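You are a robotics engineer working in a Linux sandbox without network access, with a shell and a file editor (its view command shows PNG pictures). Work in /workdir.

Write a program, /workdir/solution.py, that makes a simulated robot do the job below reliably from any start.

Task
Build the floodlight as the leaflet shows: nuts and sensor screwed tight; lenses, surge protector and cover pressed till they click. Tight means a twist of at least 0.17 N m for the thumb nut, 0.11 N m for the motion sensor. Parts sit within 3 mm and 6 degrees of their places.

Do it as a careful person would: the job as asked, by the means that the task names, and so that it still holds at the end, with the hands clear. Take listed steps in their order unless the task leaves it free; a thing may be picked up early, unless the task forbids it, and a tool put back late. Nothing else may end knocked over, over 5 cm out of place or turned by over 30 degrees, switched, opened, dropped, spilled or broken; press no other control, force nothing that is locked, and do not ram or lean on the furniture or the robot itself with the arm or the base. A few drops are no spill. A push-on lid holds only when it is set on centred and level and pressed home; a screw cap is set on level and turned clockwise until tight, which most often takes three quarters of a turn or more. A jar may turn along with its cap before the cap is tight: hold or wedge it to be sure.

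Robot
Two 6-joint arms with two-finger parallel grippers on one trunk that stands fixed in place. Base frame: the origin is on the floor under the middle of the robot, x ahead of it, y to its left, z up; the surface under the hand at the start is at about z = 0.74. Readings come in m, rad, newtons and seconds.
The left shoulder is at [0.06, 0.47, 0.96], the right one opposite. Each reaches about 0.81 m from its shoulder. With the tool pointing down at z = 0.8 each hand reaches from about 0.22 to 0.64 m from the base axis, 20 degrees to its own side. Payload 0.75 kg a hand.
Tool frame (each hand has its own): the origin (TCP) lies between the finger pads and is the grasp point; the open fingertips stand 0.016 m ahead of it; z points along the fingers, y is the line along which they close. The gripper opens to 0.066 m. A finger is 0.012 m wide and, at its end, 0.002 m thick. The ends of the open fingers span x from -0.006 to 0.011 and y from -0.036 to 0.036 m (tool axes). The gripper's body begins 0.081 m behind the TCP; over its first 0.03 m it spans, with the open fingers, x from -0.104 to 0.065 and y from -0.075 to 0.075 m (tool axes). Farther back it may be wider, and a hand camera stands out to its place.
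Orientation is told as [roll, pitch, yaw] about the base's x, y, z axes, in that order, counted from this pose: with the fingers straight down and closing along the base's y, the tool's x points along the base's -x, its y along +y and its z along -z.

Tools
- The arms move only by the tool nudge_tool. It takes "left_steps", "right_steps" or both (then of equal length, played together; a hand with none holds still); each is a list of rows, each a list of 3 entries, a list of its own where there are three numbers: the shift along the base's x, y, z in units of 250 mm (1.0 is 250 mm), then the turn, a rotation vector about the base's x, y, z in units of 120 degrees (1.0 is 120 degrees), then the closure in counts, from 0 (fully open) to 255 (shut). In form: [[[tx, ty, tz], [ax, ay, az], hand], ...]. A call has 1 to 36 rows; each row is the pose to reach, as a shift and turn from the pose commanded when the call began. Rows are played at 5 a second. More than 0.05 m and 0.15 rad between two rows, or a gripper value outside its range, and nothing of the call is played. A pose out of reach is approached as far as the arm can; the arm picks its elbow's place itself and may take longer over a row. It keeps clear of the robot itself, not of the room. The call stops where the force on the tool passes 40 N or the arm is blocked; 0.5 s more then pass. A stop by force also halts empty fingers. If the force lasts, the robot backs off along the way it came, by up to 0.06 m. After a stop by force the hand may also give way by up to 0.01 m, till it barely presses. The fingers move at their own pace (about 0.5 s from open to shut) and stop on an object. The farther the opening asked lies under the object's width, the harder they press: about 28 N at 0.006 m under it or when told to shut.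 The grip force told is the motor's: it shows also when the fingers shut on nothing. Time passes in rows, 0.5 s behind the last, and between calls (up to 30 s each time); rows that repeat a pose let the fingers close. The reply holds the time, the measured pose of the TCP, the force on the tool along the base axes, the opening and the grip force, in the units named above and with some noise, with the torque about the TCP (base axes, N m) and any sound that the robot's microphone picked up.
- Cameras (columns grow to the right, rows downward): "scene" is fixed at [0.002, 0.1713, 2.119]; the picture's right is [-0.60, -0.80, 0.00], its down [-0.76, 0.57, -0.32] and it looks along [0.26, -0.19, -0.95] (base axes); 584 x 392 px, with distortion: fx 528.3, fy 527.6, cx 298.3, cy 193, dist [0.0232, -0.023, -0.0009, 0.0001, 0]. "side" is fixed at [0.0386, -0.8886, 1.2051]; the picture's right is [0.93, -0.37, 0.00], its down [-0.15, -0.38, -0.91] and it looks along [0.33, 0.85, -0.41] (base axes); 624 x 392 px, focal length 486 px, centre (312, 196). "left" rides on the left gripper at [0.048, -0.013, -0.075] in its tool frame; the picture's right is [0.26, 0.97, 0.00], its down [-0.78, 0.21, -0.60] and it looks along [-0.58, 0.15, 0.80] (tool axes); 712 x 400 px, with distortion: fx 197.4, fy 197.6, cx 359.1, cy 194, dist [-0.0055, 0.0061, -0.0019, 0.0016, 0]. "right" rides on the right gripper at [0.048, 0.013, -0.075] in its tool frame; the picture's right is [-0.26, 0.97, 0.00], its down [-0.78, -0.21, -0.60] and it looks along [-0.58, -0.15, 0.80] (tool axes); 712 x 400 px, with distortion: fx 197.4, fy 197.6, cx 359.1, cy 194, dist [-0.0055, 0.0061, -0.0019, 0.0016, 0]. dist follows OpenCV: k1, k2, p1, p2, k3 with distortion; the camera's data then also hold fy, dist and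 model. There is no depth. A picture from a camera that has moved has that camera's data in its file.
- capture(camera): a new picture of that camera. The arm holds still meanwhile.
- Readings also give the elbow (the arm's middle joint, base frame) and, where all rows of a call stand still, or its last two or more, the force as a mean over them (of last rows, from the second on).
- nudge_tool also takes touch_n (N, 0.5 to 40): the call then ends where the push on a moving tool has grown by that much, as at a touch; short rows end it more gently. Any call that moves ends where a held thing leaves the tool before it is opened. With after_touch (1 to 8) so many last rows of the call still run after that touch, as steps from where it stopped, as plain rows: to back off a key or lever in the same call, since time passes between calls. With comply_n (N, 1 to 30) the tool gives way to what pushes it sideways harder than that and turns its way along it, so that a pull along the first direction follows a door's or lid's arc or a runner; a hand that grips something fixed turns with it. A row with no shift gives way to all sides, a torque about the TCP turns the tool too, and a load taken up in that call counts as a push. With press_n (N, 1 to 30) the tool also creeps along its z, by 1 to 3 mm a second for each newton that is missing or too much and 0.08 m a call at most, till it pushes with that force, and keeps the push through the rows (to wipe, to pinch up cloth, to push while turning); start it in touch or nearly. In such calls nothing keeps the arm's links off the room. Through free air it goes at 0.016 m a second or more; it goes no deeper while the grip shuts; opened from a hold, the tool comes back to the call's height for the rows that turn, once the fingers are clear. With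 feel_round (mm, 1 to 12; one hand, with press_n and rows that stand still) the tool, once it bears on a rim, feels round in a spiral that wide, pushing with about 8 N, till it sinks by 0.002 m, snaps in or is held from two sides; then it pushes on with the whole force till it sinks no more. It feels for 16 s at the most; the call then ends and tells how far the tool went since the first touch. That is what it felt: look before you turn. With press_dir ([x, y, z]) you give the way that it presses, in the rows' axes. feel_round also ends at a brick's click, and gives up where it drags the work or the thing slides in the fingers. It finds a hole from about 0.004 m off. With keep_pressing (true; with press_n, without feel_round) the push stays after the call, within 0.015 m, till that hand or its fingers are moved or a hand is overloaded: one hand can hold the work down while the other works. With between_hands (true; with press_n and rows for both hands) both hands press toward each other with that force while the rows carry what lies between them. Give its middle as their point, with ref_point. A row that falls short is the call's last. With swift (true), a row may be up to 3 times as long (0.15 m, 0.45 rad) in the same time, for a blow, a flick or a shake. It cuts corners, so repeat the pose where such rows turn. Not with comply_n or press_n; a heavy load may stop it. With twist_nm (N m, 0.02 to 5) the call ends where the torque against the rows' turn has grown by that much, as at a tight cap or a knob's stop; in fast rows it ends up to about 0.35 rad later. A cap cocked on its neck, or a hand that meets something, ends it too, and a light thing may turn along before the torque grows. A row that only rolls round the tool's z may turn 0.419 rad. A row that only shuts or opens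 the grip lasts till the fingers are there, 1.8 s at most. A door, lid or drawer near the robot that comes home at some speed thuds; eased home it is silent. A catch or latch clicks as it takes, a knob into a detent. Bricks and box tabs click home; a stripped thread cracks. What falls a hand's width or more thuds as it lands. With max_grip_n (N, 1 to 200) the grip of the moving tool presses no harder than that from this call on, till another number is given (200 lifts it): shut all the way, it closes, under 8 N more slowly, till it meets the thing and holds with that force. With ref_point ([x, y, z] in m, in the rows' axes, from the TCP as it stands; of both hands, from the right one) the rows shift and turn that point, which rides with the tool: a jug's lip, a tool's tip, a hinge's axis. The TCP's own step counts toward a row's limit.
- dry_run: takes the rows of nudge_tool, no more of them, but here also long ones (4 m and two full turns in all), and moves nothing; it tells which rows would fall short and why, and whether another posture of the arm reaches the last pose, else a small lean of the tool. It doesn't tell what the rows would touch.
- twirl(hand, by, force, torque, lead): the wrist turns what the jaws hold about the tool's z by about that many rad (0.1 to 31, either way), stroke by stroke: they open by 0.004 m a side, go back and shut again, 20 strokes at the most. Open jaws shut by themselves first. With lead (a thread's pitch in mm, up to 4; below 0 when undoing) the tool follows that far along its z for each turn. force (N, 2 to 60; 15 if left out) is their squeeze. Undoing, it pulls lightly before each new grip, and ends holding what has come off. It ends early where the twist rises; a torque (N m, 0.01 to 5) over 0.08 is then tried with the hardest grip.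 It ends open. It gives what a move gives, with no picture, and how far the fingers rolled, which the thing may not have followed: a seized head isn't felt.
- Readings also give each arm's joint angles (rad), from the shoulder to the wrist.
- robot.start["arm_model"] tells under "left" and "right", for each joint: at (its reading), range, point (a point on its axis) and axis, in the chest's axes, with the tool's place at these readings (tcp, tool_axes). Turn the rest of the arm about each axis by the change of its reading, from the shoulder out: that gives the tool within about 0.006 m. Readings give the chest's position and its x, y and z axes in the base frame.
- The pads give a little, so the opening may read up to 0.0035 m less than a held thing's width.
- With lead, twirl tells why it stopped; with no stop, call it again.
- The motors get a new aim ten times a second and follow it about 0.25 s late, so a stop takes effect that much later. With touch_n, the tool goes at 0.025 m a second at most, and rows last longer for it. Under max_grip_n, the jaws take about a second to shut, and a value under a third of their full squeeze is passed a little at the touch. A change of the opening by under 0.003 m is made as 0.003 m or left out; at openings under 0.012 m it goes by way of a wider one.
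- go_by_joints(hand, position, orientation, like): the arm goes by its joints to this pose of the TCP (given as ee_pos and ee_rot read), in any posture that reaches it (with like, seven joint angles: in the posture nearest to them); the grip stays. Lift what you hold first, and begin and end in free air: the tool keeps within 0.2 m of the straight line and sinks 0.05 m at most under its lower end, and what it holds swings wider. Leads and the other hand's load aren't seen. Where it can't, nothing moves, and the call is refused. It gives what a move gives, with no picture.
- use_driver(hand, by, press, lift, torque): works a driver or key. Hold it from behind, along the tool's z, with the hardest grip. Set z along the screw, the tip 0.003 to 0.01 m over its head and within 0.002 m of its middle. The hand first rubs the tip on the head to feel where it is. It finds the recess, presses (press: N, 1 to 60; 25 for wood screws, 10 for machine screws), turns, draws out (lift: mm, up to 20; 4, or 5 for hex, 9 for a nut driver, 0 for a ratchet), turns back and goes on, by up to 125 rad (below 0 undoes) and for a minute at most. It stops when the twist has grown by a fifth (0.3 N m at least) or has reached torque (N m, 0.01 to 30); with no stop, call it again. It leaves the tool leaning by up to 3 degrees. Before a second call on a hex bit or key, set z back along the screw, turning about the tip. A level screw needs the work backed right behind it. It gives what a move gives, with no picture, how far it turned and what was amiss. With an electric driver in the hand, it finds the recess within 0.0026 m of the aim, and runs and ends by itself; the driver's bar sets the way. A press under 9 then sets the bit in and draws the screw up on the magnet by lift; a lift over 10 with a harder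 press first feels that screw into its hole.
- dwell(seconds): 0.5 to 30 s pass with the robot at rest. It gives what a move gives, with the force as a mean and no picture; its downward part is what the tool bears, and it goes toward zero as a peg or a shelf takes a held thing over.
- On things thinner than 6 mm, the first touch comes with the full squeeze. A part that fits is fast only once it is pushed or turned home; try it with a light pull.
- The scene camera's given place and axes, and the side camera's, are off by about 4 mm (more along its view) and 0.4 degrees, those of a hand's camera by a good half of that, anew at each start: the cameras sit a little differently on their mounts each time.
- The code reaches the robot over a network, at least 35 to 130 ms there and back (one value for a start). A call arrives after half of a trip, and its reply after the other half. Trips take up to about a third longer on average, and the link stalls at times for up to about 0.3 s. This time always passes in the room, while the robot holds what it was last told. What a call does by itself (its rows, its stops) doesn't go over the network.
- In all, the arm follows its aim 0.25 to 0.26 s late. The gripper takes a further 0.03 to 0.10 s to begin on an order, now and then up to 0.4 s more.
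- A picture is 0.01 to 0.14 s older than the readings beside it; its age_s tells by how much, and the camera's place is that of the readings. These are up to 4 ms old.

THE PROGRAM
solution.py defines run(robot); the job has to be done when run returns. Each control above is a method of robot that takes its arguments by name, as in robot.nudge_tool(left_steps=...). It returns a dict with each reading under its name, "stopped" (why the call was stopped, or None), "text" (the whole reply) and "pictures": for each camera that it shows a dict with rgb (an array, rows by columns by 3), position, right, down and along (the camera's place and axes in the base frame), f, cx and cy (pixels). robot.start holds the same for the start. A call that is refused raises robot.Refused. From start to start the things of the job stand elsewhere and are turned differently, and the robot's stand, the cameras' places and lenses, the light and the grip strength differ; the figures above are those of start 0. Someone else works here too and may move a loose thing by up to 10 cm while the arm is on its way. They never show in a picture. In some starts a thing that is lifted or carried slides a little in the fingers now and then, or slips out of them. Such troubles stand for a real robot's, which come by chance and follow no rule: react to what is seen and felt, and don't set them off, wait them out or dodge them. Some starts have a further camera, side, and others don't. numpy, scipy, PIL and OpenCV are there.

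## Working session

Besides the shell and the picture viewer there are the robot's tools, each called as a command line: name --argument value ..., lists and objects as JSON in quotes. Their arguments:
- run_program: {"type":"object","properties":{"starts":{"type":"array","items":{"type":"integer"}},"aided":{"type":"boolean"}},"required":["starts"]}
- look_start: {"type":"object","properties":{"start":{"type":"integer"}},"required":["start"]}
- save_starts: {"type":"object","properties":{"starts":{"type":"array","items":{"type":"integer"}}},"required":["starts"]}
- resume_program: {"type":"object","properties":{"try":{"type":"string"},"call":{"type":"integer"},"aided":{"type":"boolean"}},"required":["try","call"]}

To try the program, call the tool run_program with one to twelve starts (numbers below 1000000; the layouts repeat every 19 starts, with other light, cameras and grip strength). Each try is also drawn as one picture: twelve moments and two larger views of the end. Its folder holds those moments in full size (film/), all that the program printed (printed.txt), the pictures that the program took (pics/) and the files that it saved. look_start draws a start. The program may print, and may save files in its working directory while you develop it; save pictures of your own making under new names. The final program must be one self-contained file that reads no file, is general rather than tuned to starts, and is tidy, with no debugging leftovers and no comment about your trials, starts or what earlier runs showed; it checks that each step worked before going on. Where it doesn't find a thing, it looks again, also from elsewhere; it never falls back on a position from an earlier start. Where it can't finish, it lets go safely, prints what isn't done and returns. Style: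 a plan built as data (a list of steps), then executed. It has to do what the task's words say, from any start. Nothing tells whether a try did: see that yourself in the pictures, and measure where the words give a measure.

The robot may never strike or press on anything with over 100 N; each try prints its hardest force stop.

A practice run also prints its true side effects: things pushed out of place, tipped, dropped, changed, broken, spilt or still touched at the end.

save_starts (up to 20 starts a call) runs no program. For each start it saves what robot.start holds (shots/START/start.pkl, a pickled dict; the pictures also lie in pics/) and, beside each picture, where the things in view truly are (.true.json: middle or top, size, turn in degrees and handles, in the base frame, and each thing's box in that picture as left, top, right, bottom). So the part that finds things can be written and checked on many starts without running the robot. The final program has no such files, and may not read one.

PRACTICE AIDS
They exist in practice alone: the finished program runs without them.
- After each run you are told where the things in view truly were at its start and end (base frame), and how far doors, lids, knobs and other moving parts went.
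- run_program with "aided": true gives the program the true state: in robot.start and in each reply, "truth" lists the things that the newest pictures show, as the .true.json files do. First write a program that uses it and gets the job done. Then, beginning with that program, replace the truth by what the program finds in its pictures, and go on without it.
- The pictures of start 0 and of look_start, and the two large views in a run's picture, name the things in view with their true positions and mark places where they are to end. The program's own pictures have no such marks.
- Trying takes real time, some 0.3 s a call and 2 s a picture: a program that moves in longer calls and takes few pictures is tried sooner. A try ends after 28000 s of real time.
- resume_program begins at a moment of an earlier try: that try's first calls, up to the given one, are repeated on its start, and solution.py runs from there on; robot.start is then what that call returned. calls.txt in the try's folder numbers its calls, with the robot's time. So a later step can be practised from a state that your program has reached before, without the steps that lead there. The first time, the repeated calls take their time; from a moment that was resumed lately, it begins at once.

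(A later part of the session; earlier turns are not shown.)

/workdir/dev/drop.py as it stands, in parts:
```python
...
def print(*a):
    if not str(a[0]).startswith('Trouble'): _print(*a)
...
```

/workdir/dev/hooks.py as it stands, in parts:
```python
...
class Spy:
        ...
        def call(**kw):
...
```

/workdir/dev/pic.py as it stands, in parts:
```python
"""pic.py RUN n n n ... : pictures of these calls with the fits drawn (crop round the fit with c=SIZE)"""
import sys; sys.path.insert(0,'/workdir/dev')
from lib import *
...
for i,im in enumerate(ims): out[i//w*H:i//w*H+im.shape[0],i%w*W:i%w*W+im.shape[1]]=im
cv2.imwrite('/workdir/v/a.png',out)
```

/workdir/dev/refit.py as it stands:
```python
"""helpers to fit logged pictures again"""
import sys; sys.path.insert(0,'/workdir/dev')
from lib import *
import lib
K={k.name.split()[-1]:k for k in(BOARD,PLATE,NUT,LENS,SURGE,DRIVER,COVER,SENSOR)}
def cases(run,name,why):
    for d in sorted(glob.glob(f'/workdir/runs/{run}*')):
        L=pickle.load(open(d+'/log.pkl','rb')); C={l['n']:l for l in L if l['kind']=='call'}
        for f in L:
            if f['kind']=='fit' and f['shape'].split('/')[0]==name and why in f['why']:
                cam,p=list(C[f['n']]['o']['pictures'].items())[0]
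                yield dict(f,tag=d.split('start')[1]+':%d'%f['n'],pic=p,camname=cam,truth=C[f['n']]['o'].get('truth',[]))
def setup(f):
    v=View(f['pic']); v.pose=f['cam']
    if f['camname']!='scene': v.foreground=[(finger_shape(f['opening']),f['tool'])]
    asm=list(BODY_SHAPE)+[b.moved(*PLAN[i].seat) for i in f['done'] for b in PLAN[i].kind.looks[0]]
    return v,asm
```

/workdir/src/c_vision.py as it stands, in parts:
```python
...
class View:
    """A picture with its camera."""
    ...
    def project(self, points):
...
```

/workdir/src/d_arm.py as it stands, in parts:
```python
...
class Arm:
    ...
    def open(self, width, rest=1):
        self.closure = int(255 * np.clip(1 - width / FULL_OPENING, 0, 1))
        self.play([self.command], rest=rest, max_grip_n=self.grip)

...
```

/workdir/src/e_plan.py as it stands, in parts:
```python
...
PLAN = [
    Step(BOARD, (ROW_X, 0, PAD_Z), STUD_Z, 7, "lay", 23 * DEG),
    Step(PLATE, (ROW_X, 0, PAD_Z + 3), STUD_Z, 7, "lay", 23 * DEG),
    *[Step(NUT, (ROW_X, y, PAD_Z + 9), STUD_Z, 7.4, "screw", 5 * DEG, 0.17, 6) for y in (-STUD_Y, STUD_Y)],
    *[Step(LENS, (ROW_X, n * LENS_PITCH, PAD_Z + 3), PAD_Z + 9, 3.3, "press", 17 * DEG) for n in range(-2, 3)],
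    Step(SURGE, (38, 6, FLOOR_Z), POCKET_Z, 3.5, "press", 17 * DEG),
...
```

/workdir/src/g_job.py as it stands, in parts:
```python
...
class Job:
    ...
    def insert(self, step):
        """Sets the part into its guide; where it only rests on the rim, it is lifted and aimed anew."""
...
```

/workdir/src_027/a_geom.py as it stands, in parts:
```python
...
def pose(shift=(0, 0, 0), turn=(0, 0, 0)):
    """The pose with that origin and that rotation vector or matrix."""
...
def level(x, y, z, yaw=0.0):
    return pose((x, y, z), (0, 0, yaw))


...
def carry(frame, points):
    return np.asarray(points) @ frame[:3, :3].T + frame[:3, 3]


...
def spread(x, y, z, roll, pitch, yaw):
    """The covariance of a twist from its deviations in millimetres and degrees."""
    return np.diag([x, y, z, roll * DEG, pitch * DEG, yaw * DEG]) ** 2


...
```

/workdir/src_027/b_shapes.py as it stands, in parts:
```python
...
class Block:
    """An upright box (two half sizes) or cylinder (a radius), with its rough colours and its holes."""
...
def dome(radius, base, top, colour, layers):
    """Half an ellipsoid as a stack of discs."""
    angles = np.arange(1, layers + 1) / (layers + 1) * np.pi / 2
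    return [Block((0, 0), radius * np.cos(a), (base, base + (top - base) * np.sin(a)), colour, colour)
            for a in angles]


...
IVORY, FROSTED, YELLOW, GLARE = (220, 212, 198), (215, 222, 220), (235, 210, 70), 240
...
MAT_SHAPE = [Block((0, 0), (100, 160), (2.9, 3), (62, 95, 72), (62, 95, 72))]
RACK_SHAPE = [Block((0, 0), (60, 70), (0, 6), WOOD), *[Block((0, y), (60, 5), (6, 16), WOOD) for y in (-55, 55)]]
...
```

```bash
cd /workdir && for s in 37 34 8 32; do echo "=== $s"; ./lg 028_start$s 0 1 ' mv | st |TEXT|fit body|open|LEFT' | sed -n '/DROP/,$p' | cut -c1-140 | head -22; done
```

```text
=== 37
 40 83.2 DROP at row 14 of 19
 41 84.0 TROUBLE the left arm has dropped it
 46 92.2 LANDED ([-41, 53, 33], 0)
 46 92.2 SURVEY 13 of 13 [] body [425.3 82.8 0.1] []
 46 92.2 PICK diode board [385. 135. 773.] left lean 0.00 yaw -39.38 cost 4.58
 48 99.9 fit board/0 0.98 [0.4 -1.5 -0.4 0.1 -0. -1.9]
 48 99.9 found [383.5 136.1 772.6] slant 0 true [0.8 -0.3 0.4 0. -41. ]
 50 101.8 fit board/0 0.99 [-0.4 1.3 0.1 0.1 -0. 0. ]
 50 101.8 found [384.7 135.5 772.8] slant 0 true [-0.4 0.3 0.2 0. -41. ]
 75 123.0 TROUBLE the fingers don't get round the diode board
 80 130.4 SURVEY 13 of 13 [] body [425.3 82.8 0.1] []
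 80 130.4 PICK diode board [385. 135. 773.] left lean 0.00 yaw -39.38 cost 6.34
 82 138.5 fit board/0 0.98 [0.4 -1.3 0. 0.1 -0. -1.9]
 82 138.5 found [383.6 136. 773. ] slant 0 true [0.7 -0.3 -0. 0. -41. ]
 84 140.4 fit board/0 0.99 [-0.4 1.3 -0.4 0.1 -0. 0.1]
 84 140.4 found [384.9 135.5 772.7] slant 0 true [-0.6 0.2 0.3 0. -41. ]
 109 161.9 TROUBLE the fingers don't get round the diode board
 114 169.2 SURVEY 13 of 13 [] body [425.3 82.8 0.1] []
 114 169.2 PICK diode board [385. 135. 773.] left lean -4.00 yaw -39.38 cost 5.05
 116 178.6 fit board/0 0.99 [0.3 -0.4 -0.4 0.1 -0. -2. ]
 116 178.6 found [384.4 135.5 772.6] slant 0 true [1. 0.3 0.4 0. -41. ]
 118 180.5 fit board/0 0.99 [-0.3 1. 0.2 0.1 -0. 0. ]
=== 34
 38 79.9 DROP at row 12 of 30
 39 80.7 TROUBLE the left arm has dropped it
 44 87.6 LANDED ([-23, 185, 0], 2)
 44 87.6 SURVEY 13 of 13 [] body [418.3 91.2 -0.4] []
 44 87.6 PICK diode board [396. 273. 754.] left lean 0.00 yaw -17.66 cost 24.56
 46 94.8 fit board/0 1.00 [-3.6 -0.1 -10.5 0.2 -0. 1.9]
 46 94.8 found [397.4 276.1 743.4] slant 0 true [-1.1 0.1 -3.4 2. -15. ]
 46 94.8 PICK diode board [397. 276. 743.] left lean 8.00 yaw -15.73 cost 18.58
 48 97.3 fit board/0 0.99 [0.1 0.1 -1. 0.2 -0.1 0.1]
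 48 97.3 found [397.4 276. 742.4] slant 0 true [-1.1 0.2 -2.4 2. -15. ]
 50 99.1 fit board/0 0.99 [-0.4 1.2 -0.9 0.5 -0.3 0.1]
 50 99.1 found [398.7 276.1 741.5] slant 0 true [-2.4 0. -1.5 2. -15. ]
 59 107.1 TROUBLE the diode board isn't in the fingers
 61 108.8 TROUBLE the left arm has stopped in row 2 (left hand): the held thing left the tool; the commanded pose is now the measured one
 66 116.6 SURVEY 13 of 13 [] body [418.3 91.2 -0.4] []
 66 116.6 PICK diode board [396. 277. 742.] left lean -4.00 yaw -16.89 cost 26.17
 68 122.9 fit board/0 0.99 [-2.7 1.9 0.1 0.4 -0.1 -0.9]
 68 122.9 found [399. 279. 742.] slant 0 true [-0.7 0.2 -2. 2. -17. ]
 70 124.9 fit board/0 0.99 [-0. 2. -0.8 0.6 -0.2 0. ]
 70 124.9 found [400.9 278.5 741.2] slant 0 true [-2.6 0.7 -1.2 2. -17. ]
 82 139.8 TROUBLE the diode board isn't in the fingers
 87 146.9 SURVEY 13 of 13 [] body [418.3 91.2 -0.4] []
=== 8
 38 83.6 DROP at row 10 of 21
 39 84.5 TROUBLE the left arm has dropped it
 44 92.0 LANDED ([-16, 136, 0], 15)
 44 92.0 SURVEY 13 of 13 [] body [425.1 -13.4 -0.4] []
 44 92.0 PICK diode board [411. 123. 764.] left lean -8.00 yaw -51.85 cost 6.86
 46 101.0 fit board/0 0.99 [0.5 -0.2 0.9 12.4 -7.7 -5.1]
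 46 101.0 found [410.9 123.1 764.6] slant 13 true [-0.8 -0.5 -24.6 15. -56. ]
 48 103.3 fit board/0 0.98 [0. 1.3 -0.9 -0.2 -5. 1.6]
 48 103.3 found [411.9 122. 764. ] slant 12 true [-1.8 0.6 -24. 15. -56. ]
 52 107.3 TROUBLE the left arm has stopped in row 1 (left hand): the force on the tool passed its limit at 40 N (the readings are from after
 57 115.0 SURVEY 13 of 13 [] body [425.1 -13.4 -0.4] []
 57 115.0 PICK diode board [411. 123. 764.] left lean -8.00 yaw -51.85 cost 6.60
 59 124.0 fit board/0 1.00 [0.3 -1.2 1.5 12.5 -7.7 -5.1]
 59 124.0 found [410.4 124. 765.2] slant 13 true [-0.3 -1.4 -25.2 15. -56. ]
 61 126.3 fit board/0 0.96 [-0.2 2.9 -2.3 -0.3 -3.5 1.7]
 61 126.3 found [412.5 121.3 763.6] slant 12 true [-2.4 1.2 -23.6 15. -56. ]
 86 149.0 TROUBLE the fingers don't get round the diode board
 91 156.9 SURVEY 13 of 13 [] body [425.1 -13.4 -0.4] []
 91 156.9 PICK diode board [415. 131. 762.] left lean -8.00 yaw -51.61 cost 25.14
 93 164.9 fit board/0 0.99 [1.3 -2.3 2.1 12. -8.4 -3.7]
 93 164.9 found [412.9 132.3 763.9] slant 15 true [-0.7 0.3 -23.9 14. -54. ]
 95 167.1 fit board/0 0.96 [-0.2 0.1 -0.1 -0. -0.2 0.9]
=== 32
 38 85.6 DROP at row 18 of 20
 39 86.5 TROUBLE the left arm has dropped it
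 44 94.8 LANDED ([-20, 6, 23], 42)
 44 94.8 SURVEY 13 of 13 BAD [('diode board', array([176., 240.]))] body [424.3 -6.6 -0.4] []
 44 94.8 TROUBLE no hand can take the diode board to its seat
 45 94.8 SURVEY 13 of 13 BAD [('diode board', array([176., 248.]))] body [424.3 -6.6 -0.4] []
 45 94.8 TROUBLE no hand can take the diode board to its seat
 46 94.8 SURVEY 13 of 13 BAD [('diode board', array([176., 248.]))] body [424.3 -6.6 -0.4] []
 46 94.8 TROUBLE no hand can take the diode board to its seat
 47 94.8 SURVEY 13 of 13 BAD [('diode board', array([176., 450.]))] body [424.3 -6.6 -0.4] []
 47 94.8 TROUBLE no hand can take the diode board to its seat
 65 145.4 TROUBLE no diode board is found
 65 145.4 DONE diode board true [17. 5.8 -10. 42. -90. ]
 65 145.4 RESULT 0 board ([-20, 6, 23], 42) FAILED 6
```

```bash
cd /workdir && cat dev/pic.py dev/mont.py; cat > dev/mp.py <<'EOF'
"""mp.py RUN start:call ... [c= s= w=]: crops of hand pictures round the fitted pose"""
import sys; sys.path.insert(0,'/workdir/dev')
from lib import *
o=dict(a.split('=') for a in sys.argv[2:] if '=' in a); c=int(o.get('c',200)); s=float(o.get('s',2)); ims=[]; cache={}
for a in sys.argv[2:]:
    if '=' in a: continue
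    st,n=a.split(':'); n=int(n)
    if st not in cache: cache={st:pickle.load(open(f'/workdir/runs/{sys.argv[1]}_start{st}/log.pkl','rb'))}
    L=cache[st]; call=[l for l in L if l['kind']=='call' and l['n']==n][0]; cam,p=list(call['o']['pictures'].items())[0]
    v=View(p); f=[l for l in L if l['kind']=='fit' and l['n']==n][-1]; v.pose=f['cam']
    x,y=v.project(f['pose'][:3,3]+(0,0,8)); H,W=v.rgb.shape[:2]; x=int(np.clip(x-c/2,0,W-c)); y=int(np.clip(y-c/2,0,H-c))
    im=cv2.resize((255*(v.rgb[y:y+c,x:x+c]/255)**.8).astype(np.uint8)[::-1,::-1,::-1],None,fx=s,fy=s,interpolation=cv2.INTER_CUBIC).copy()
    cv2.putText(im,a,(3,13),0,.45,(0,255,255),1); ims.append(im)
w=int(o.get('w',3)); ims+=[0*ims[0]]*(-len(ims)%w)
cv2.imwrite('/workdir/v/a.png',np.vstack([np.hstack(ims[i:i+w]) for i in range(0,len(ims),w)]))
EOF
python3 dev/mp.py 028 37:50 34:50 8:48 c=380 s=1.1
```

```text
"""pic.py RUN n n n ... : pictures of these calls with the fits drawn (crop round the fit with c=SIZE)"""
import sys; sys.path.insert(0,'/workdir/dev')
from lib import *
K={k.name.split()[-1]:k for k in(BOARD,PLATE,NUT,LENS,SURGE,DRIVER,COVER,SENSOR)}
opt=dict(a.split('=') for a in sys.argv[1:] if '=' in a); ims=[]
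for a in sys.argv[1:]:
    if '=' in a: continue
    if '_' in a: L=pickle.load(open(f'/workdir/runs/{a}/log.pkl','rb')); continue
    n=int(a); c=[l for l in L if l['kind']=='call' and l['n']==n][0]; cam,p=list(c['o']['pictures'].items())[0]; v=View(p)
    F=[l for l in L if l['kind']=='fit' and l['n']==n]; items=[]
    for f in F:
        v.pose=f['cam']
        if cam!='scene': v.foreground=[(finger_shape(f['opening']),f['tool'])]
        if f['shape']!='body': k,i=f['shape'].split('/'); items.append((K[k].looks[int(i)],f['pose']))
    size=int(opt.get('c',0)); crop=(*v.project(items[-1][1][:3,3]),size,size*.75) if size and items else None
    im=draw(v,[] if 'raw' in opt else items,sc=float(opt.get('s',420/size if size else 1)),crop=crop); cv2.putText(im,a,(4,16),0,.6,(255,0,255),2); ims.append(im)
w=int(opt.get('w',3)); H=max(i.shape[0] for i in ims); W=max(i.shape[1] for i in ims)
out=np.zeros((H*-(-len(ims)//w),W*min(w,len(ims)),3),np.uint8)
for i,im in enumerate(ims): out[i//w*H:i//w*H+im.shape[0],i%w*W:i%w*W+im.shape[1]]=im
cv2.imwrite('/workdir/v/a.png',out)
import sys,pickle,cv2,numpy as np
def caps(run):
    L=pickle.load(open(run+'/log.pkl','rb')); return [l for l in L if l['kind']=='cap']
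def grid(ims,n):
    h=max(i.shape[0] for i in ims); w=max(i.shape[1] for i in ims)
    ims=[cv2.copyMakeBorder(i,0,h-i.shape[0],0,w-i.shape[1],0) for i in ims]
    while len(ims)%n: ims.append(np.zeros_like(ims[0]))
    return np.vstack([np.hstack(ims[i:i+n]) for i in range(0,len(ims),n)])
def bgr(c): return np.ascontiguousarray(c['o']['pictures'][c['cam']]['rgb'][:,:,::-1])
```

View /workdir/v/a.png

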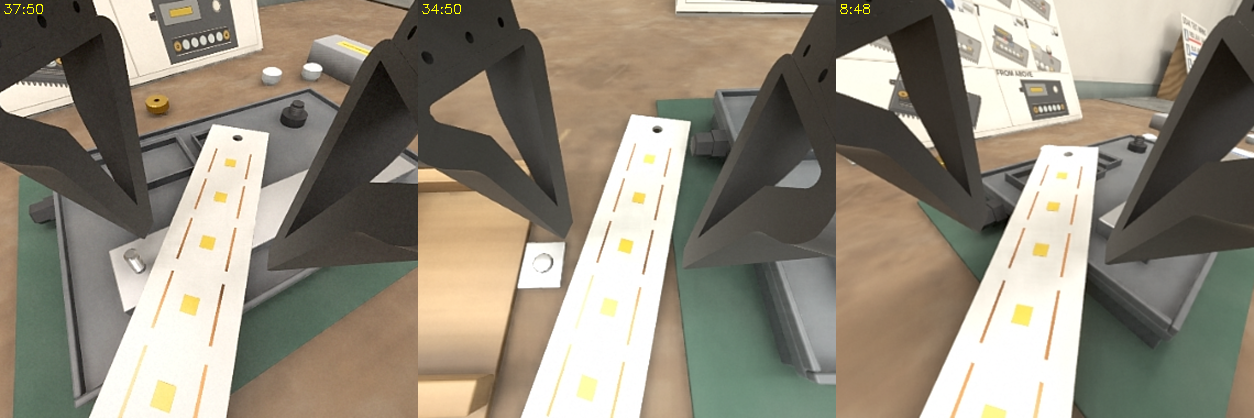

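```bash
cd /workdir && f(){ echo "=== $1/$2"; ./lg 028_start$1 $2 $(($2+1)) ' mv | st |TEXT|fit body|open|LEFT| turn ' | sed -n "/${4:-DROP}/,\$p" | cut -d' ' -f2,4- | cut -c1-130 | head -$3; }; f 1/ 1 12;  f 7 9 16; f 7 10 7 STEP; f 19 10 12; f 19 12 8
```

```text
=== 1//1
=== 7/9
721 DROP at row 13 of 27
722 TROUBLE the right arm has dropped it
727 LANDED ([9, -201, 0], 0)
727 SURVEY 4 of 4 [] body [428.7 4.2 -0.2] []
727 PICK surge protector [432. -194. 740.] right lean -16.00 yaw 180.00 cost 21.34
729 fit protector/1 0.97 [-3.1 -4.9 -1.1 -0.1 -0. 38.9]
729 found [436.8 -197.1 738.9] slant 0 true [-0.2 0.4 1.1 0. 39. ]
733 fit protector/2 1.00 [-0.8 0.1 0. 0.1 -0. 0.2]
733 found [437.3 -197.8 738.9] slant 0 true [-0.6 1.1 1.1 0. 39. ]
764 TROUBLE the fingers don't get round the surge protector
769 SURVEY 4 of 4 [] body [428.7 4.2 -0.2] []
769 PICK surge protector [432. -194. 740.] right lean -16.00 yaw 180.00 cost 24.24
771 fit protector/1 0.98 [-3.3 -4.8 -1.2 -0.1 -0. 38.9]
771 found [436.8 -197.3 738.8] slant 0 true [-0.1 0.6 1.2 0. 39. ]
774 fit protector/0 0.95 [-0.6 -0.2 0.6 0.3 -0. 0.2]
774 found [437.4 -197.6 739.4] slant 0 true [-0.7 0.8 0.6 0. 39. ]
=== 7/10
907 STEP 10 lamp driver
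909 SURVEY 3 of 3 [] body [428.7 4.2 -0.2] []
909 PICK lamp driver [404. -224. 740.] right lean 0.00 yaw 118.42 cost 2.29
911 fit driver/0 0.95 [0.3 2.4 -1.6 0.1 0. -1.1]
911 found [403.1 -221.8 738.4] slant 0 true [-0.5 0. 1.6 0. -63. ]
913 fit driver/0 0.97 [-0.1 0.1 -0.2 0.4 0.1 0.1]
913 found [403.1 -221.8 738.2] slant 0 true [-0.4 0. 1.8 0. -63. ]
=== 19/10
903 DROP at row 12 of 33
904 TROUBLE the right arm has dropped it
909 LANDED None
909 SURVEY 3 of 3 [] body [422.5 -10.6 -0.1] []
909 PICK lamp driver [314. -313. 760.] right lean 8.00 yaw -10.90 cost 5.89
911 fit driver/0 0.37 [-16.3 -2. -2.6 -0.1 0.1 -15.4]
911 TROUBLE the lamp driver isn't where it was seen
913 SURVEY 3 of 3 [] body [422.5 -10.6 -0.1] []
913 PICK lamp driver [314. -313. 760.] right lean 12.00 yaw -10.90 cost 5.32
915 fit driver/0 0.38 [-16.5 -2.3 -3.5 -0.1 0. -15.6]
915 TROUBLE the lamp driver isn't where it was seen
917 SURVEY 3 of 3 [] body [422.5 -10.6 -0.1] []
=== 19/12
1552.4 at row 22 of 27
1553.2 the right arm has dropped it
1561.4 None
1561.4 1 of 1 [] body [423. -11.4 -0.1] []
1561.4 motion sensor [278. -118. 740.] right lean 0.00 yaw 90.00 cost 0.78
1568.0 sensor/0 0.34 [0.3 -2.2 0.2 -0. 0. -0. ]
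1568.0 the motion sensor isn't where it was seen
1577.1 1 of 1 [] body [423. -11.4 -0.1] []sed: can't read runs/028_start1/calls.txt/log.txt: Not a directory
```

```bash
cd /workdir && cat > dev/tum.py <<'EOF'
"""list visit pictures whose nearest true part is tilted"""
from refit import *
out=[]
for d in sorted(glob.glob(f'/workdir/runs/{sys.argv[1]}*')):
    L=pickle.load(open(d+'/log.pkl','rb')); C={l['n']:l for l in L if l['kind']=='call'}; kind=None; last=None; shift=np.eye(4)
    for f in L:
        if f['kind']=='state': kind=PLAN[f['step']].kind; shift=f['state']['shift']
        if f['kind']=='fit' and 'visit' in f['why']:
            o=C[f['n']]['o']; c=[t for t in o.get('truth',[]) if t['name'].endswith(kind.name)]
            t=min(c,key=lambda t:np.linalg.norm(np.array(t['centre'])*1000-f['frame'][:3,3]),default=None)
            if t and np.linalg.norm(np.array(t['centre'])*1000-f['frame'][:3,3])>45: t=None
            cam,p=list(o['pictures'].items())[0]; tag=d.split('start')[1]+':%d'%f['n']
            out.append(dict(f,tag=tag,pic=p,camname=cam,true=t and dict(t,at=carry(shift,np.array(t['centre'])*1000)),name=kind.name.split()[-1]))
            key=(kind.name,t and t['tilt'],tuple((f['frame'][:2,3]/30).round()))
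            if (t is None or t['tilt']>20) and key!=last: print(tag,kind.name.split()[-1],t and t['tilt'],'%.2f'%f['score'],end=' | ')
            last=key
pickle.dump(out,open(f'/workdir/v/visits{sys.argv[1]}.pkl','wb')); print(len(out))
EOF
cd dev; python3 tum.py 028
```

```text
10:481 lens 135 0.85 | 10:504 lens 180 0.78 | 10:543 lens 180 0.80 | 10:587 lens 180 0.80 | 10:662 lens None 0.79 | 11:324 nut 173 0.85 | 11:685 nut 180 0.90 | 11:767 lens 180 0.86 | 11:811 lens 180 0.90 | 11:856 lens 180 0.96 | 11:898 lens 180 0.96 | 11:978 lens 180 0.88 | 11:1120 lens 180 0.88 | 11:1215 lens 180 0.91 | 11:1232 lens 180 0.91 | 11:1274 lens 180 0.91 | 11:1311 lens 180 0.93 | 11:1349 lens None 0.88 | 11:1387 lens 180 0.87 | 11:1573 cover 180 0.53 | 11:1595 cover 180 0.66 | 11:1670 cover None 0.65 | 11:1743 cover None 0.66 | 11:1820 cover 154 0.47 | 19:487 lens 180 0.65 | 19:505 lens 145 0.93 | 19:587 lens 180 0.81 | 19:603 lens 141 0.95 | 19:642 lens 180 0.86 | 19:680 lens None 0.77 | 19:761 lens 180 0.87 | 19:807 lens None 0.81 | 19:849 protector None 0.94 | 19:869 protector None 0.96 | 19:894 driver None 0.99 | 19:911 driver None 0.37 | 19:961 cover None 0.68 | 19:979 cover None 0.99 | 19:995 cover None 0.89 | 19:1012 cover None 0.91 | 19:1040 sensor None 0.96 | 19:1059 sensor None 0.34 | 19:1080 sensor None 0.36 | 19:1087 sensor None 0.52 | 24:256 nut 62 0.67 | 24:491 lens 90 0.64 | 24:527 lens 90 0.71 | 24:541 lens 180 0.89 | 24:578 lens 180 0.92 | 24:617 lens 180 0.96 | 24:710 lens 180 0.88 | 24:727 lens 180 0.85 | 24:764 lens 180 0.83 | 24:844 lens 180 0.84 | 24:888 lens 180 0.83 | 3:110 plate 25 0.76 | 3:112 plate 25 0.64 | 3:278 nut None 1.00 | 3:562 lens 76 0.74 | 3:701 lens 180 0.91 | 3:736 lens None 0.91 | 3:814 lens 180 0.93 | 3:855 lens None 0.91 | 3:912 protector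 90 1.00 | 3:950 protector 90 1.00 | 3:986 protector 90 0.98 | 3:1028 protector 90 1.00 | 3:1129 driver 180 0.75 | 3:1223 sensor 90 0.36 | 3:1244 sensor None 0.24 | 7:286 nut 180 0.90 | 7:422 nut 90 0.28 | 7:426 nut 90 0.42 | 7:435 nut 90 0.38 | 7:577 lens 180 0.84 | 7:634 lens None 0.81 | 7:657 lens None 0.80 | 7:674 lens None 0.00 | 9:133 nut 171 0.90 | 9:481 nut 180 0.80 | 9:587 nut 90 0.33 | 9:612 nut None 0.12 | 9:632 nut None 0.11 | 9:809 lens 180 0.92 | 9:868 lens 180 0.91 | 9:908 lens None 0.87 | 9:949 lens None 0.92 | 9:1052 lens 180 0.86 | 9:1190 driver 79 0.55 | 9:1194 driver 79 0.38 | 9:1198 driver 79 0.63 | 9:1202 driver 79 0.52 | 9:1204 driver 79 0.53 | 9:1210 driver 79 0.62 | 9:1218 driver 79 0.59 | 9:1222 driver 79 0.37 | 9:1226 driver 79 0.59 | 9:1390 sensor None 0.21 | 9:1397 sensor None 0.07 | 9:1404 sensor 127 0.36 | 9:1411 sensor None 0.08 | 9:1418 sensor 127 0.41 | 340
```

```bash
cd /workdir && cat > dev/vp.py <<'EOF'
"""vp.py RUN tag ... [c= s= w=]: crops of visit pictures"""
import sys; sys.path.insert(0,'/workdir/dev')
from lib import *
o=dict(a.split('=') for a in sys.argv[2:] if '=' in a); c=int(o.get('c',200)); s=float(o.get('s',2)); ims=[]
V={f['tag']:f for f in pickle.load(open(f'/workdir/v/visits{sys.argv[1]}.pkl','rb'))}
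for a in sys.argv[2:]:
    if '=' in a: continue
    f=V[a]; v=View(f['pic']); v.pose=f['cam']; k=2 if f['name'] in('cover','driver') else 1; cc=c*k
    x,y=v.project(f['true']['at'] if f['true'] else f['pose'][:3,3]+(0,0,8)); H,W=v.rgb.shape[:2]; x=int(np.clip(x-cc/2,0,W-cc)); y=int(np.clip(y-cc/2,0,H-cc))
    im=cv2.resize(v.rgb[y:y+cc,x:x+cc].astype(np.uint8)[::-1,::-1,::-1],None,fx=s/k,fy=s/k,interpolation=cv2.INTER_CUBIC).copy()
    cv2.putText(im,a+' %s'%(f['true'] and f['true']['tilt']),(3,13),0,.45,(0,255,255),1); ims.append(im)
w=int(o.get('w',3)); ims+=[0*ims[0]]*(-len(ims)%w)
cv2.imwrite('/workdir/v/a.png',np.vstack([np.hstack(ims[i:i+w]) for i in range(0,len(ims),w)]))
EOF
python3 dev/vp.py 028 10:481 10:504 11:856 19:505 24:491 24:527 3:562 11:324 7:286 7:422 9:587 24:256 3:912 3:950 3:1129 9:1190 19:911 11:1573 3:1223 9:1404 19:1059 c=90 s=2 w=7
```

```text
(no output)
```

View /workdir/v/a.png

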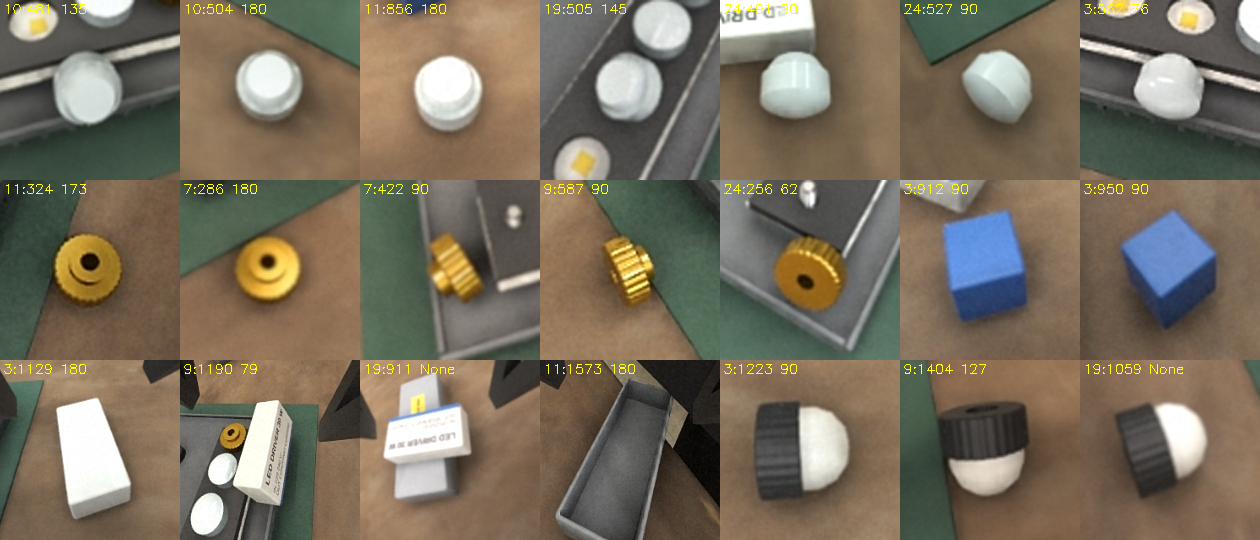

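```bash
cd /workdir && grep -E "fit (protector|lens)" runs/028_start3/log.txt | awk '{print $1, $4}' | tr '\n' ' ' | cut -c1-1500; echo; ./lg 028_start3 9 10 ' mv | st |fit |open' | grep -E "TROUBLE|LEFT|heard" | head -8;  grep -E "fit (lens)" runs/028_start24/log.txt | awk '$1>485 && $1<560{print $1, $4}' | tr '\n' ' '
```

```text
404 lens/0 406 lens/0 421 lens/0 423 lens/0 430 lens/0 432 lens/0 447 lens/0 449 lens/0 463 lens/0 465 lens/0 477 lens/0 479 lens/0 498 lens/0 500 lens/0 514 lens/0 516 lens/0 522 lens/0 524 lens/0 544 lens/0 546 lens/0 562 lens/0 564 lens/0 571 lens/0 573 lens/0 583 lens/0 596 lens/0 604 lens/0 612 lens/0 620 lens/0 630 lens/0 645 lens/0 647 lens/0 654 lens/0 656 lens/0 664 lens/0 672 lens/0 685 lens/0 687 lens/0 701 lens/0 703 lens/0 709 lens/0 711 lens/0 721 lens/0 736 lens/0 738 lens/0 745 lens/0 747 lens/0 758 lens/0 773 lens/0 775 lens/0 784 lens/0 786 lens/0 797 lens/0 814 lens/0 816 lens/0 823 lens/0 825 lens/0 838 lens/0 855 lens/0 857 lens/0 863 lens/0 865 lens/0 879 lens/0 896 protector/0 898 protector/0 912 protector/0 914 protector/2 921 protector/0 923 protector/0 934 protector/1 950 protector/0 952 protector/0 958 protector/1 960 protector/2 970 protector/1 986 protector/0 988 protector/1 994 protector/0 996 protector/1 1011 protector/0 1028 protector/0 1030 protector/0 1037 protector/1 1039 protector/0 1054 protector/0 1070 protector/0 1072 protector/1 1078 protector/1 1080 protector/1 1096 protector/0 

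 905 1230.2 TROUBLE the right arm has dropped it
 929 1264.0 LEFT 0.63
 934 1271.0 TROUBLE the surge protector hasn't clicked home
 940 1279.9 LEFT 4.67
 965 1318.4 LEFT 0.94
 970 1325.5 TROUBLE the surge protector hasn't clicked home
 976 1336.1 LEFT 5.59
1006 1376.6 LEFT 0.49
491 lens/0 493 lens/0 499 lens/0 501 lens/0 511 lens/0 527 lens/0 529 lens/0 541 lens/0 543 lens/0 549 lens/0 551 lens/0 
```

```bash
cd /workdir && python3 dev/mp.py 028 3:896 3:898 3:914 3:952 3:988 3:1030 3:404 3:406 3:703 24:493 24:529 24:543 c=110 s=1.9 w=6
```

```text
(no output)
```

View /workdir/v/a.png

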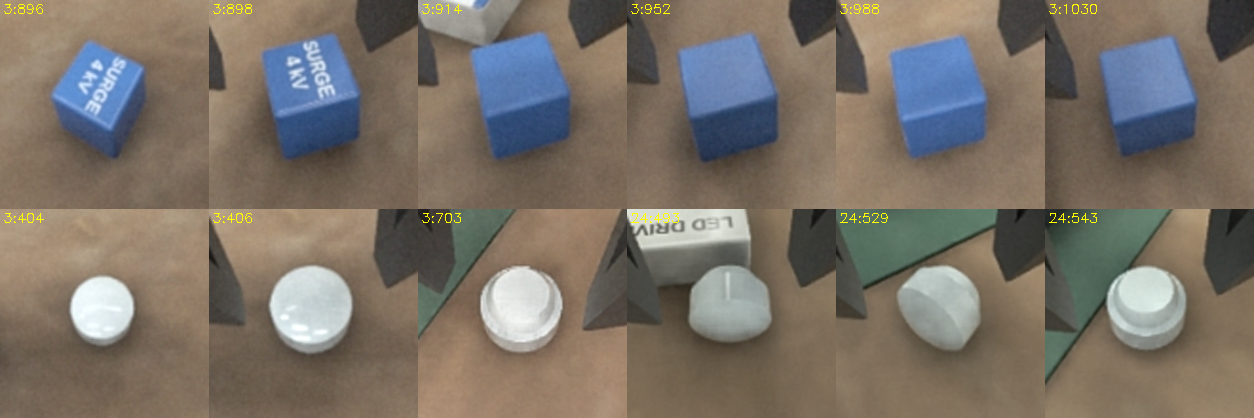

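```bash
cd /workdir && sed -i 's|ls -d runs/$1\* \| head -1|ls -d runs/$1 runs/$1* 2>/dev/null \| head -1|' lg; f(){ echo "=== $1/$2"; ./lg 028_start$1 $2 $(($2+1)) "${5:- mv |TEXT|fit body|SURVEY}" | sed -n "/${4:-LANDED}/,\$p" | cut -d' ' -f2,4- | cut -c1-120 | head -$3; }; f 3 0 22; f 10 0 22; f 1 1 12 LANDED ' mv | st |fit body|SURV'; f 11 0 8 LANDED ' mv | st |fit body|SURV'
```

```text
=== 3/0
46 LANDED ([-34, 201, 3], 1)
46 PICK diode board [400. 187. 742.] left lean -8.00 yaw -16.88 cost 24.01
48 fit board/0 0.99 [-2. -2.6 1.1 0. 0. 1.1]
48 found [397.8 189.8 742.7] slant 0 true [2.4 -0.4 0.3 1. -16. ]
50 fit board/0 0.99 [0.4 -0.1 0. -0. 0.2 0. ]
50 found [397.5 189.4 742.7] slant 0 true [2.6 -0. 0.3 1. -16. ]
52 st [-0.9 0.7 -0.3 0.1] e [-3 4 10 6 5 -6] F [-4 5 6]
53 st [-0.9 0.6 -0.4 0.2] e [-3 13 9 8 9 -3] F [-7 8 4]
54 st [0.2 -0.6 0.1 0.5] e [0 12 9 -2 7 15] F [-3 1 4]
55 st 0 [-0. -0. -0. -0.] e [0 12 9 -2 7 15] F [-2 2 4]
56 st 1 [0.5 -1. 9.1 0.6] e [0 -9 8 -1 17 15] F [-6 5 20]
57 st 1 [0.5 -0.9 9.1 0.6] e [0 -9 8 -1 17 14] F [-6 5 22]
58 st 4 [0.5 -0.9 9.1 0.6] e [0 -14 5 -1 14 15] F [-10 7 24]
58 LEFT 8.09
59 open (0,) 0.00 22.80
59 TROUBLE the diode board isn't in the fingers
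60 st 0 [0.1 -0. 0. -0. ] e [-8 12 4 -2 2 -3] F [-2 5 4]
61 open (8.0,) 7.90 0.20
64 PICK diode board [400. 179. 742.] left lean -4.00 yaw -11.26 cost 22.47
66 fit board/0 0.99 [0.9 -1.7 -0.2 0.3 -0. -2.6]
66 found [397.8 178.5 741.4] slant 0 true [2.4 -0.1 -1.4 2. -14. ]
68 fit board/0 0.99 [0.1 1.2 -1. 0.4 -0.3 -0.1]
=== 10/0
44 LANDED ([-119, 116, 0], 3)
44 PICK diode board [299. 11. 742.] right lean 0.00 yaw 101.26 cost 5.87
46 fit board/0 0.99 [-1.1 -3.7 -0.3 -0.2 -0.1 -1.8]
46 found [298.7 7.1 741.6] slant 0 true [1.1 1.1 -1.6 3. -80. ]
48 fit board/0 0.97 [0.1 -0.5 -0.2 -0.3 -0.2 -0. ]
48 found [298.9 6.6 741.4] slant 0 true [0.9 1.6 -1.4 3. -80. ]
50 st [0.4 -1. -0.3 0.1] e [0 4 9 -4 -2 -2] F [1 0 4]
51 st [-0.5 -0.6 -0.5 -0.1] e [0 16 6 -2 3 -1] F [3 8 1]
52 st 0 [0.1 0.1 -0.3 -0. ] e [0 15 8 -2 0 0] F [-1 -1 0]
53 st 1 [-0.5 -0.7 4.7 -0.3] e [0 0 6 -1 5 2] F [-4 -7 10]
54 st 1 [-0.3 -0.7 4.7 -0.5] e [0 -5 5 -2 13 6] F [-5 -10 13]
55 st 4 [-0.1 -0.3 4.6 -0.9] e [0 -12 2 -2 10 13] F [-8 -14 17]
55 LEFT 2.93
56 open (0,) 0.00 25.90
56 TROUBLE the diode board isn't in the fingers
57 st 0 [-0.3 -0. 0.2 0. ] e [-14 15 -2 -6 -5 2] F [5 4 2]
58 open (8.0,) 7.90 0.00
61 PICK diode board [283. -1. 742.] right lean 0.00 yaw 106.89 cost 3.03
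63 fit board/0 0.95 [-2.1 1.6 -0.5 -0.3 -0.1 1.3]
63 found [280.4 -0.3 741.1] slant 0 true [0.4 0.4 -1.1 2. -72. ]
65 fit board/0 0.92 [0.5 -0.7 -0. -0.4 -0.2 0. ]
65 found [281.1 -0.8 741.1] slant 0 true [-0.3 0.9 -1.1 2. -72. ]
=== 1/1
67 LANDED ([-30, 146, 0], 15)
67 PICK lens plate [393. 236. 762.] left lean 8.00 yaw -46.22 cost 10.52
69 fit plate/0 0.43 [1.2 -5.1 -0.2 10.5 -8.9 -0.6]
69 TROUBLE the lens plate isn't where it was seen
71 PICK lens plate [393. 236. 762.] left lean 12.00 yaw -46.22 cost 9.69
73 fit plate/0 0.29 [0.6 -4.7 -3.5 0.1 0. -0.3]
73 TROUBLE the lens plate isn't where it was seen
75 PICK lens plate [393. 236. 762.] left lean 8.00 yaw -46.22 cost 9.83
77 fit plate/0 0.46 [1.2 -4.6 -0.3 10.5 -9.5 0.1]
77 TROUBLE the lens plate isn't where it was seen
96 TROUBLE no lens plate is found
115 TROUBLE no lens plate is found
=== 11/0
45 LANDED ([-38, 4, 50], 0)
45 PICK diode board [397. 85. 787.] left lean 0.00 yaw -89.93 cost 7.03
47 fit board/0 0.98 [6.1 -6.6 3. 0.1 0. 0. ]
47 found [390.7 91.9 790.2] slant 0 true [-0.8 -1.1 -0.2 0. -90. ]
47 PICK diode board [391. 92. 790.] left lean 0.00 yaw -89.88 cost 1.52
49 fit board/0 0.98 [0.4 0. -0.1 0.1 -0. 0. ]
49 found [390.3 91.9 790.1] slant 0 true [-0.4 -1.1 -0.1 0. -90. ]
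50 fit board/0 0.91 [-0.6 -0.1 13.8 0.8 0.8 0.4]
```

```bash
cd /workdir && python3 dev/pic.py 028_start1 69 027_start15 182 028_start3 112 c=330 s=1.27
```

```text
(no output)
```

View /workdir/v/a.png

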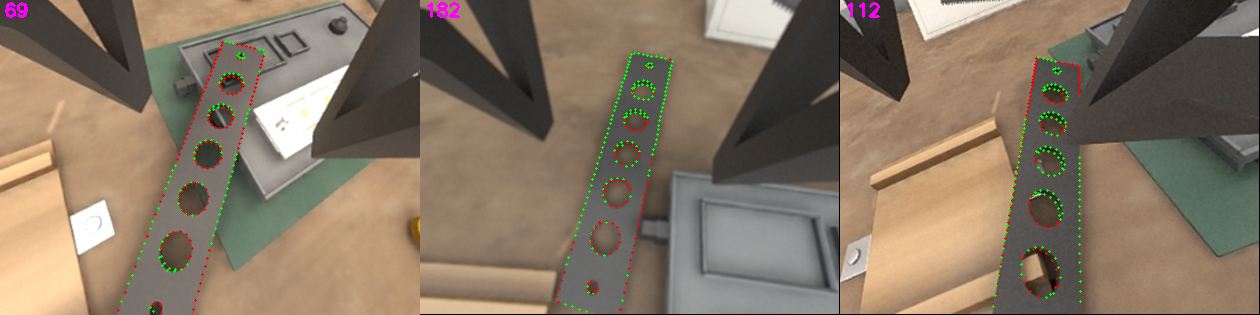

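```bash
cd /workdir && cp -r src src_028 && cat > dev/t1.py <<'EOF'
from refit import *
V={f['tag']:f for f in pickle.load(open('/workdir/v/visits028.pkl','rb'))}
def scene_of(f,asm): return [(MAT_SHAPE,f['mat']),(asm,f['body'])]+[(RACK_SHAPE,p) for _,p in f['scene'][2:]]
if __name__=='__main__':
  FL=pose(turn=(0,np.pi,0))
  for name,tags,mk,h,grid in (('lens','10:504 10:543 11:856 11:898 24:541 24:578 3:701 9:809 7:577'.split(),lambda r,z,r2:[Block((0,0),r,(0,z),FROSTED,150),Block((0,0),r2,(z-.5,z),150,150),Block((0,0),12,(z,15.3),FROSTED,195)]+dome(12.5,15.3,17.1,FROSTED,3),17.5,[(r,z,r2) for r in(7,7.5,8,8.5) for z in (6.4,) for r2 in (9,9.6,10.2)]),
      ('nut','11:685 7:286 9:481'.split(),lambda r,z,_:[Block((0,0),r,(0,z),(215,160,45),(110,70,12),[((0,0),3.2)]),Block((0,0),12,(z,13),(215,160,45),(110,70,12))],13,[(r,z,0) for r in (6.5,7,7.5,8) for z in (4,5)])):
    for g in grid:
        S=[]
        for t in tags:
            f=V[t]; v,asm=setup(f); x,y,z=f['true']['at']
            fit=v.fit(mk(*g),level(x,y,z+h/2)@FL,spread(2,2,2,1,1,.01),scene_of(f,asm)); S.append([fit.score,fit.pose[2,3]-z-h/2])
        print(name,g,np.mean(S,0))
EOF
cd dev; python3 t1.py
```

```text
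lens (7, 6.4, 9) [0.61 1.21]
lens (7, 6.4, 9.6) [0.7  1.32]
lens (7, 6.4, 10.2) [0.69 1.27]
lens (7.5, 6.4, 9) [0.69 1.19]
lens (7.5, 6.4, 9.6) [0.79 1.29]
lens (7.5, 6.4, 10.2) [0.77 1.25]
lens (8, 6.4, 9) [0.74 1.1 ]
lens (8, 6.4, 9.6) [0.85 1.11]
lens (8, 6.4, 10.2) [0.85 0.91]
lens (8.5, 6.4, 9) [0.75 0.98]
lens (8.5, 6.4, 9.6) [0.87 0.98]
lens (8.5, 6.4, 10.2) [0.87 0.72]
nut (6.5, 4, 0) [0.8  0.82]
nut (6.5, 5, 0) [0.77 1.3 ]
nut (7, 4, 0) [0.83 0.67]
nut (7, 5, 0) [0.8  1.09]
nut (7.5, 4, 0) [0.75 0.52]
nut (7.5, 5, 0) [0.77 0.8 ]
nut (8, 4, 0) [0.66 0.55]
nut (8, 5, 0) [0.63 0.85]
```

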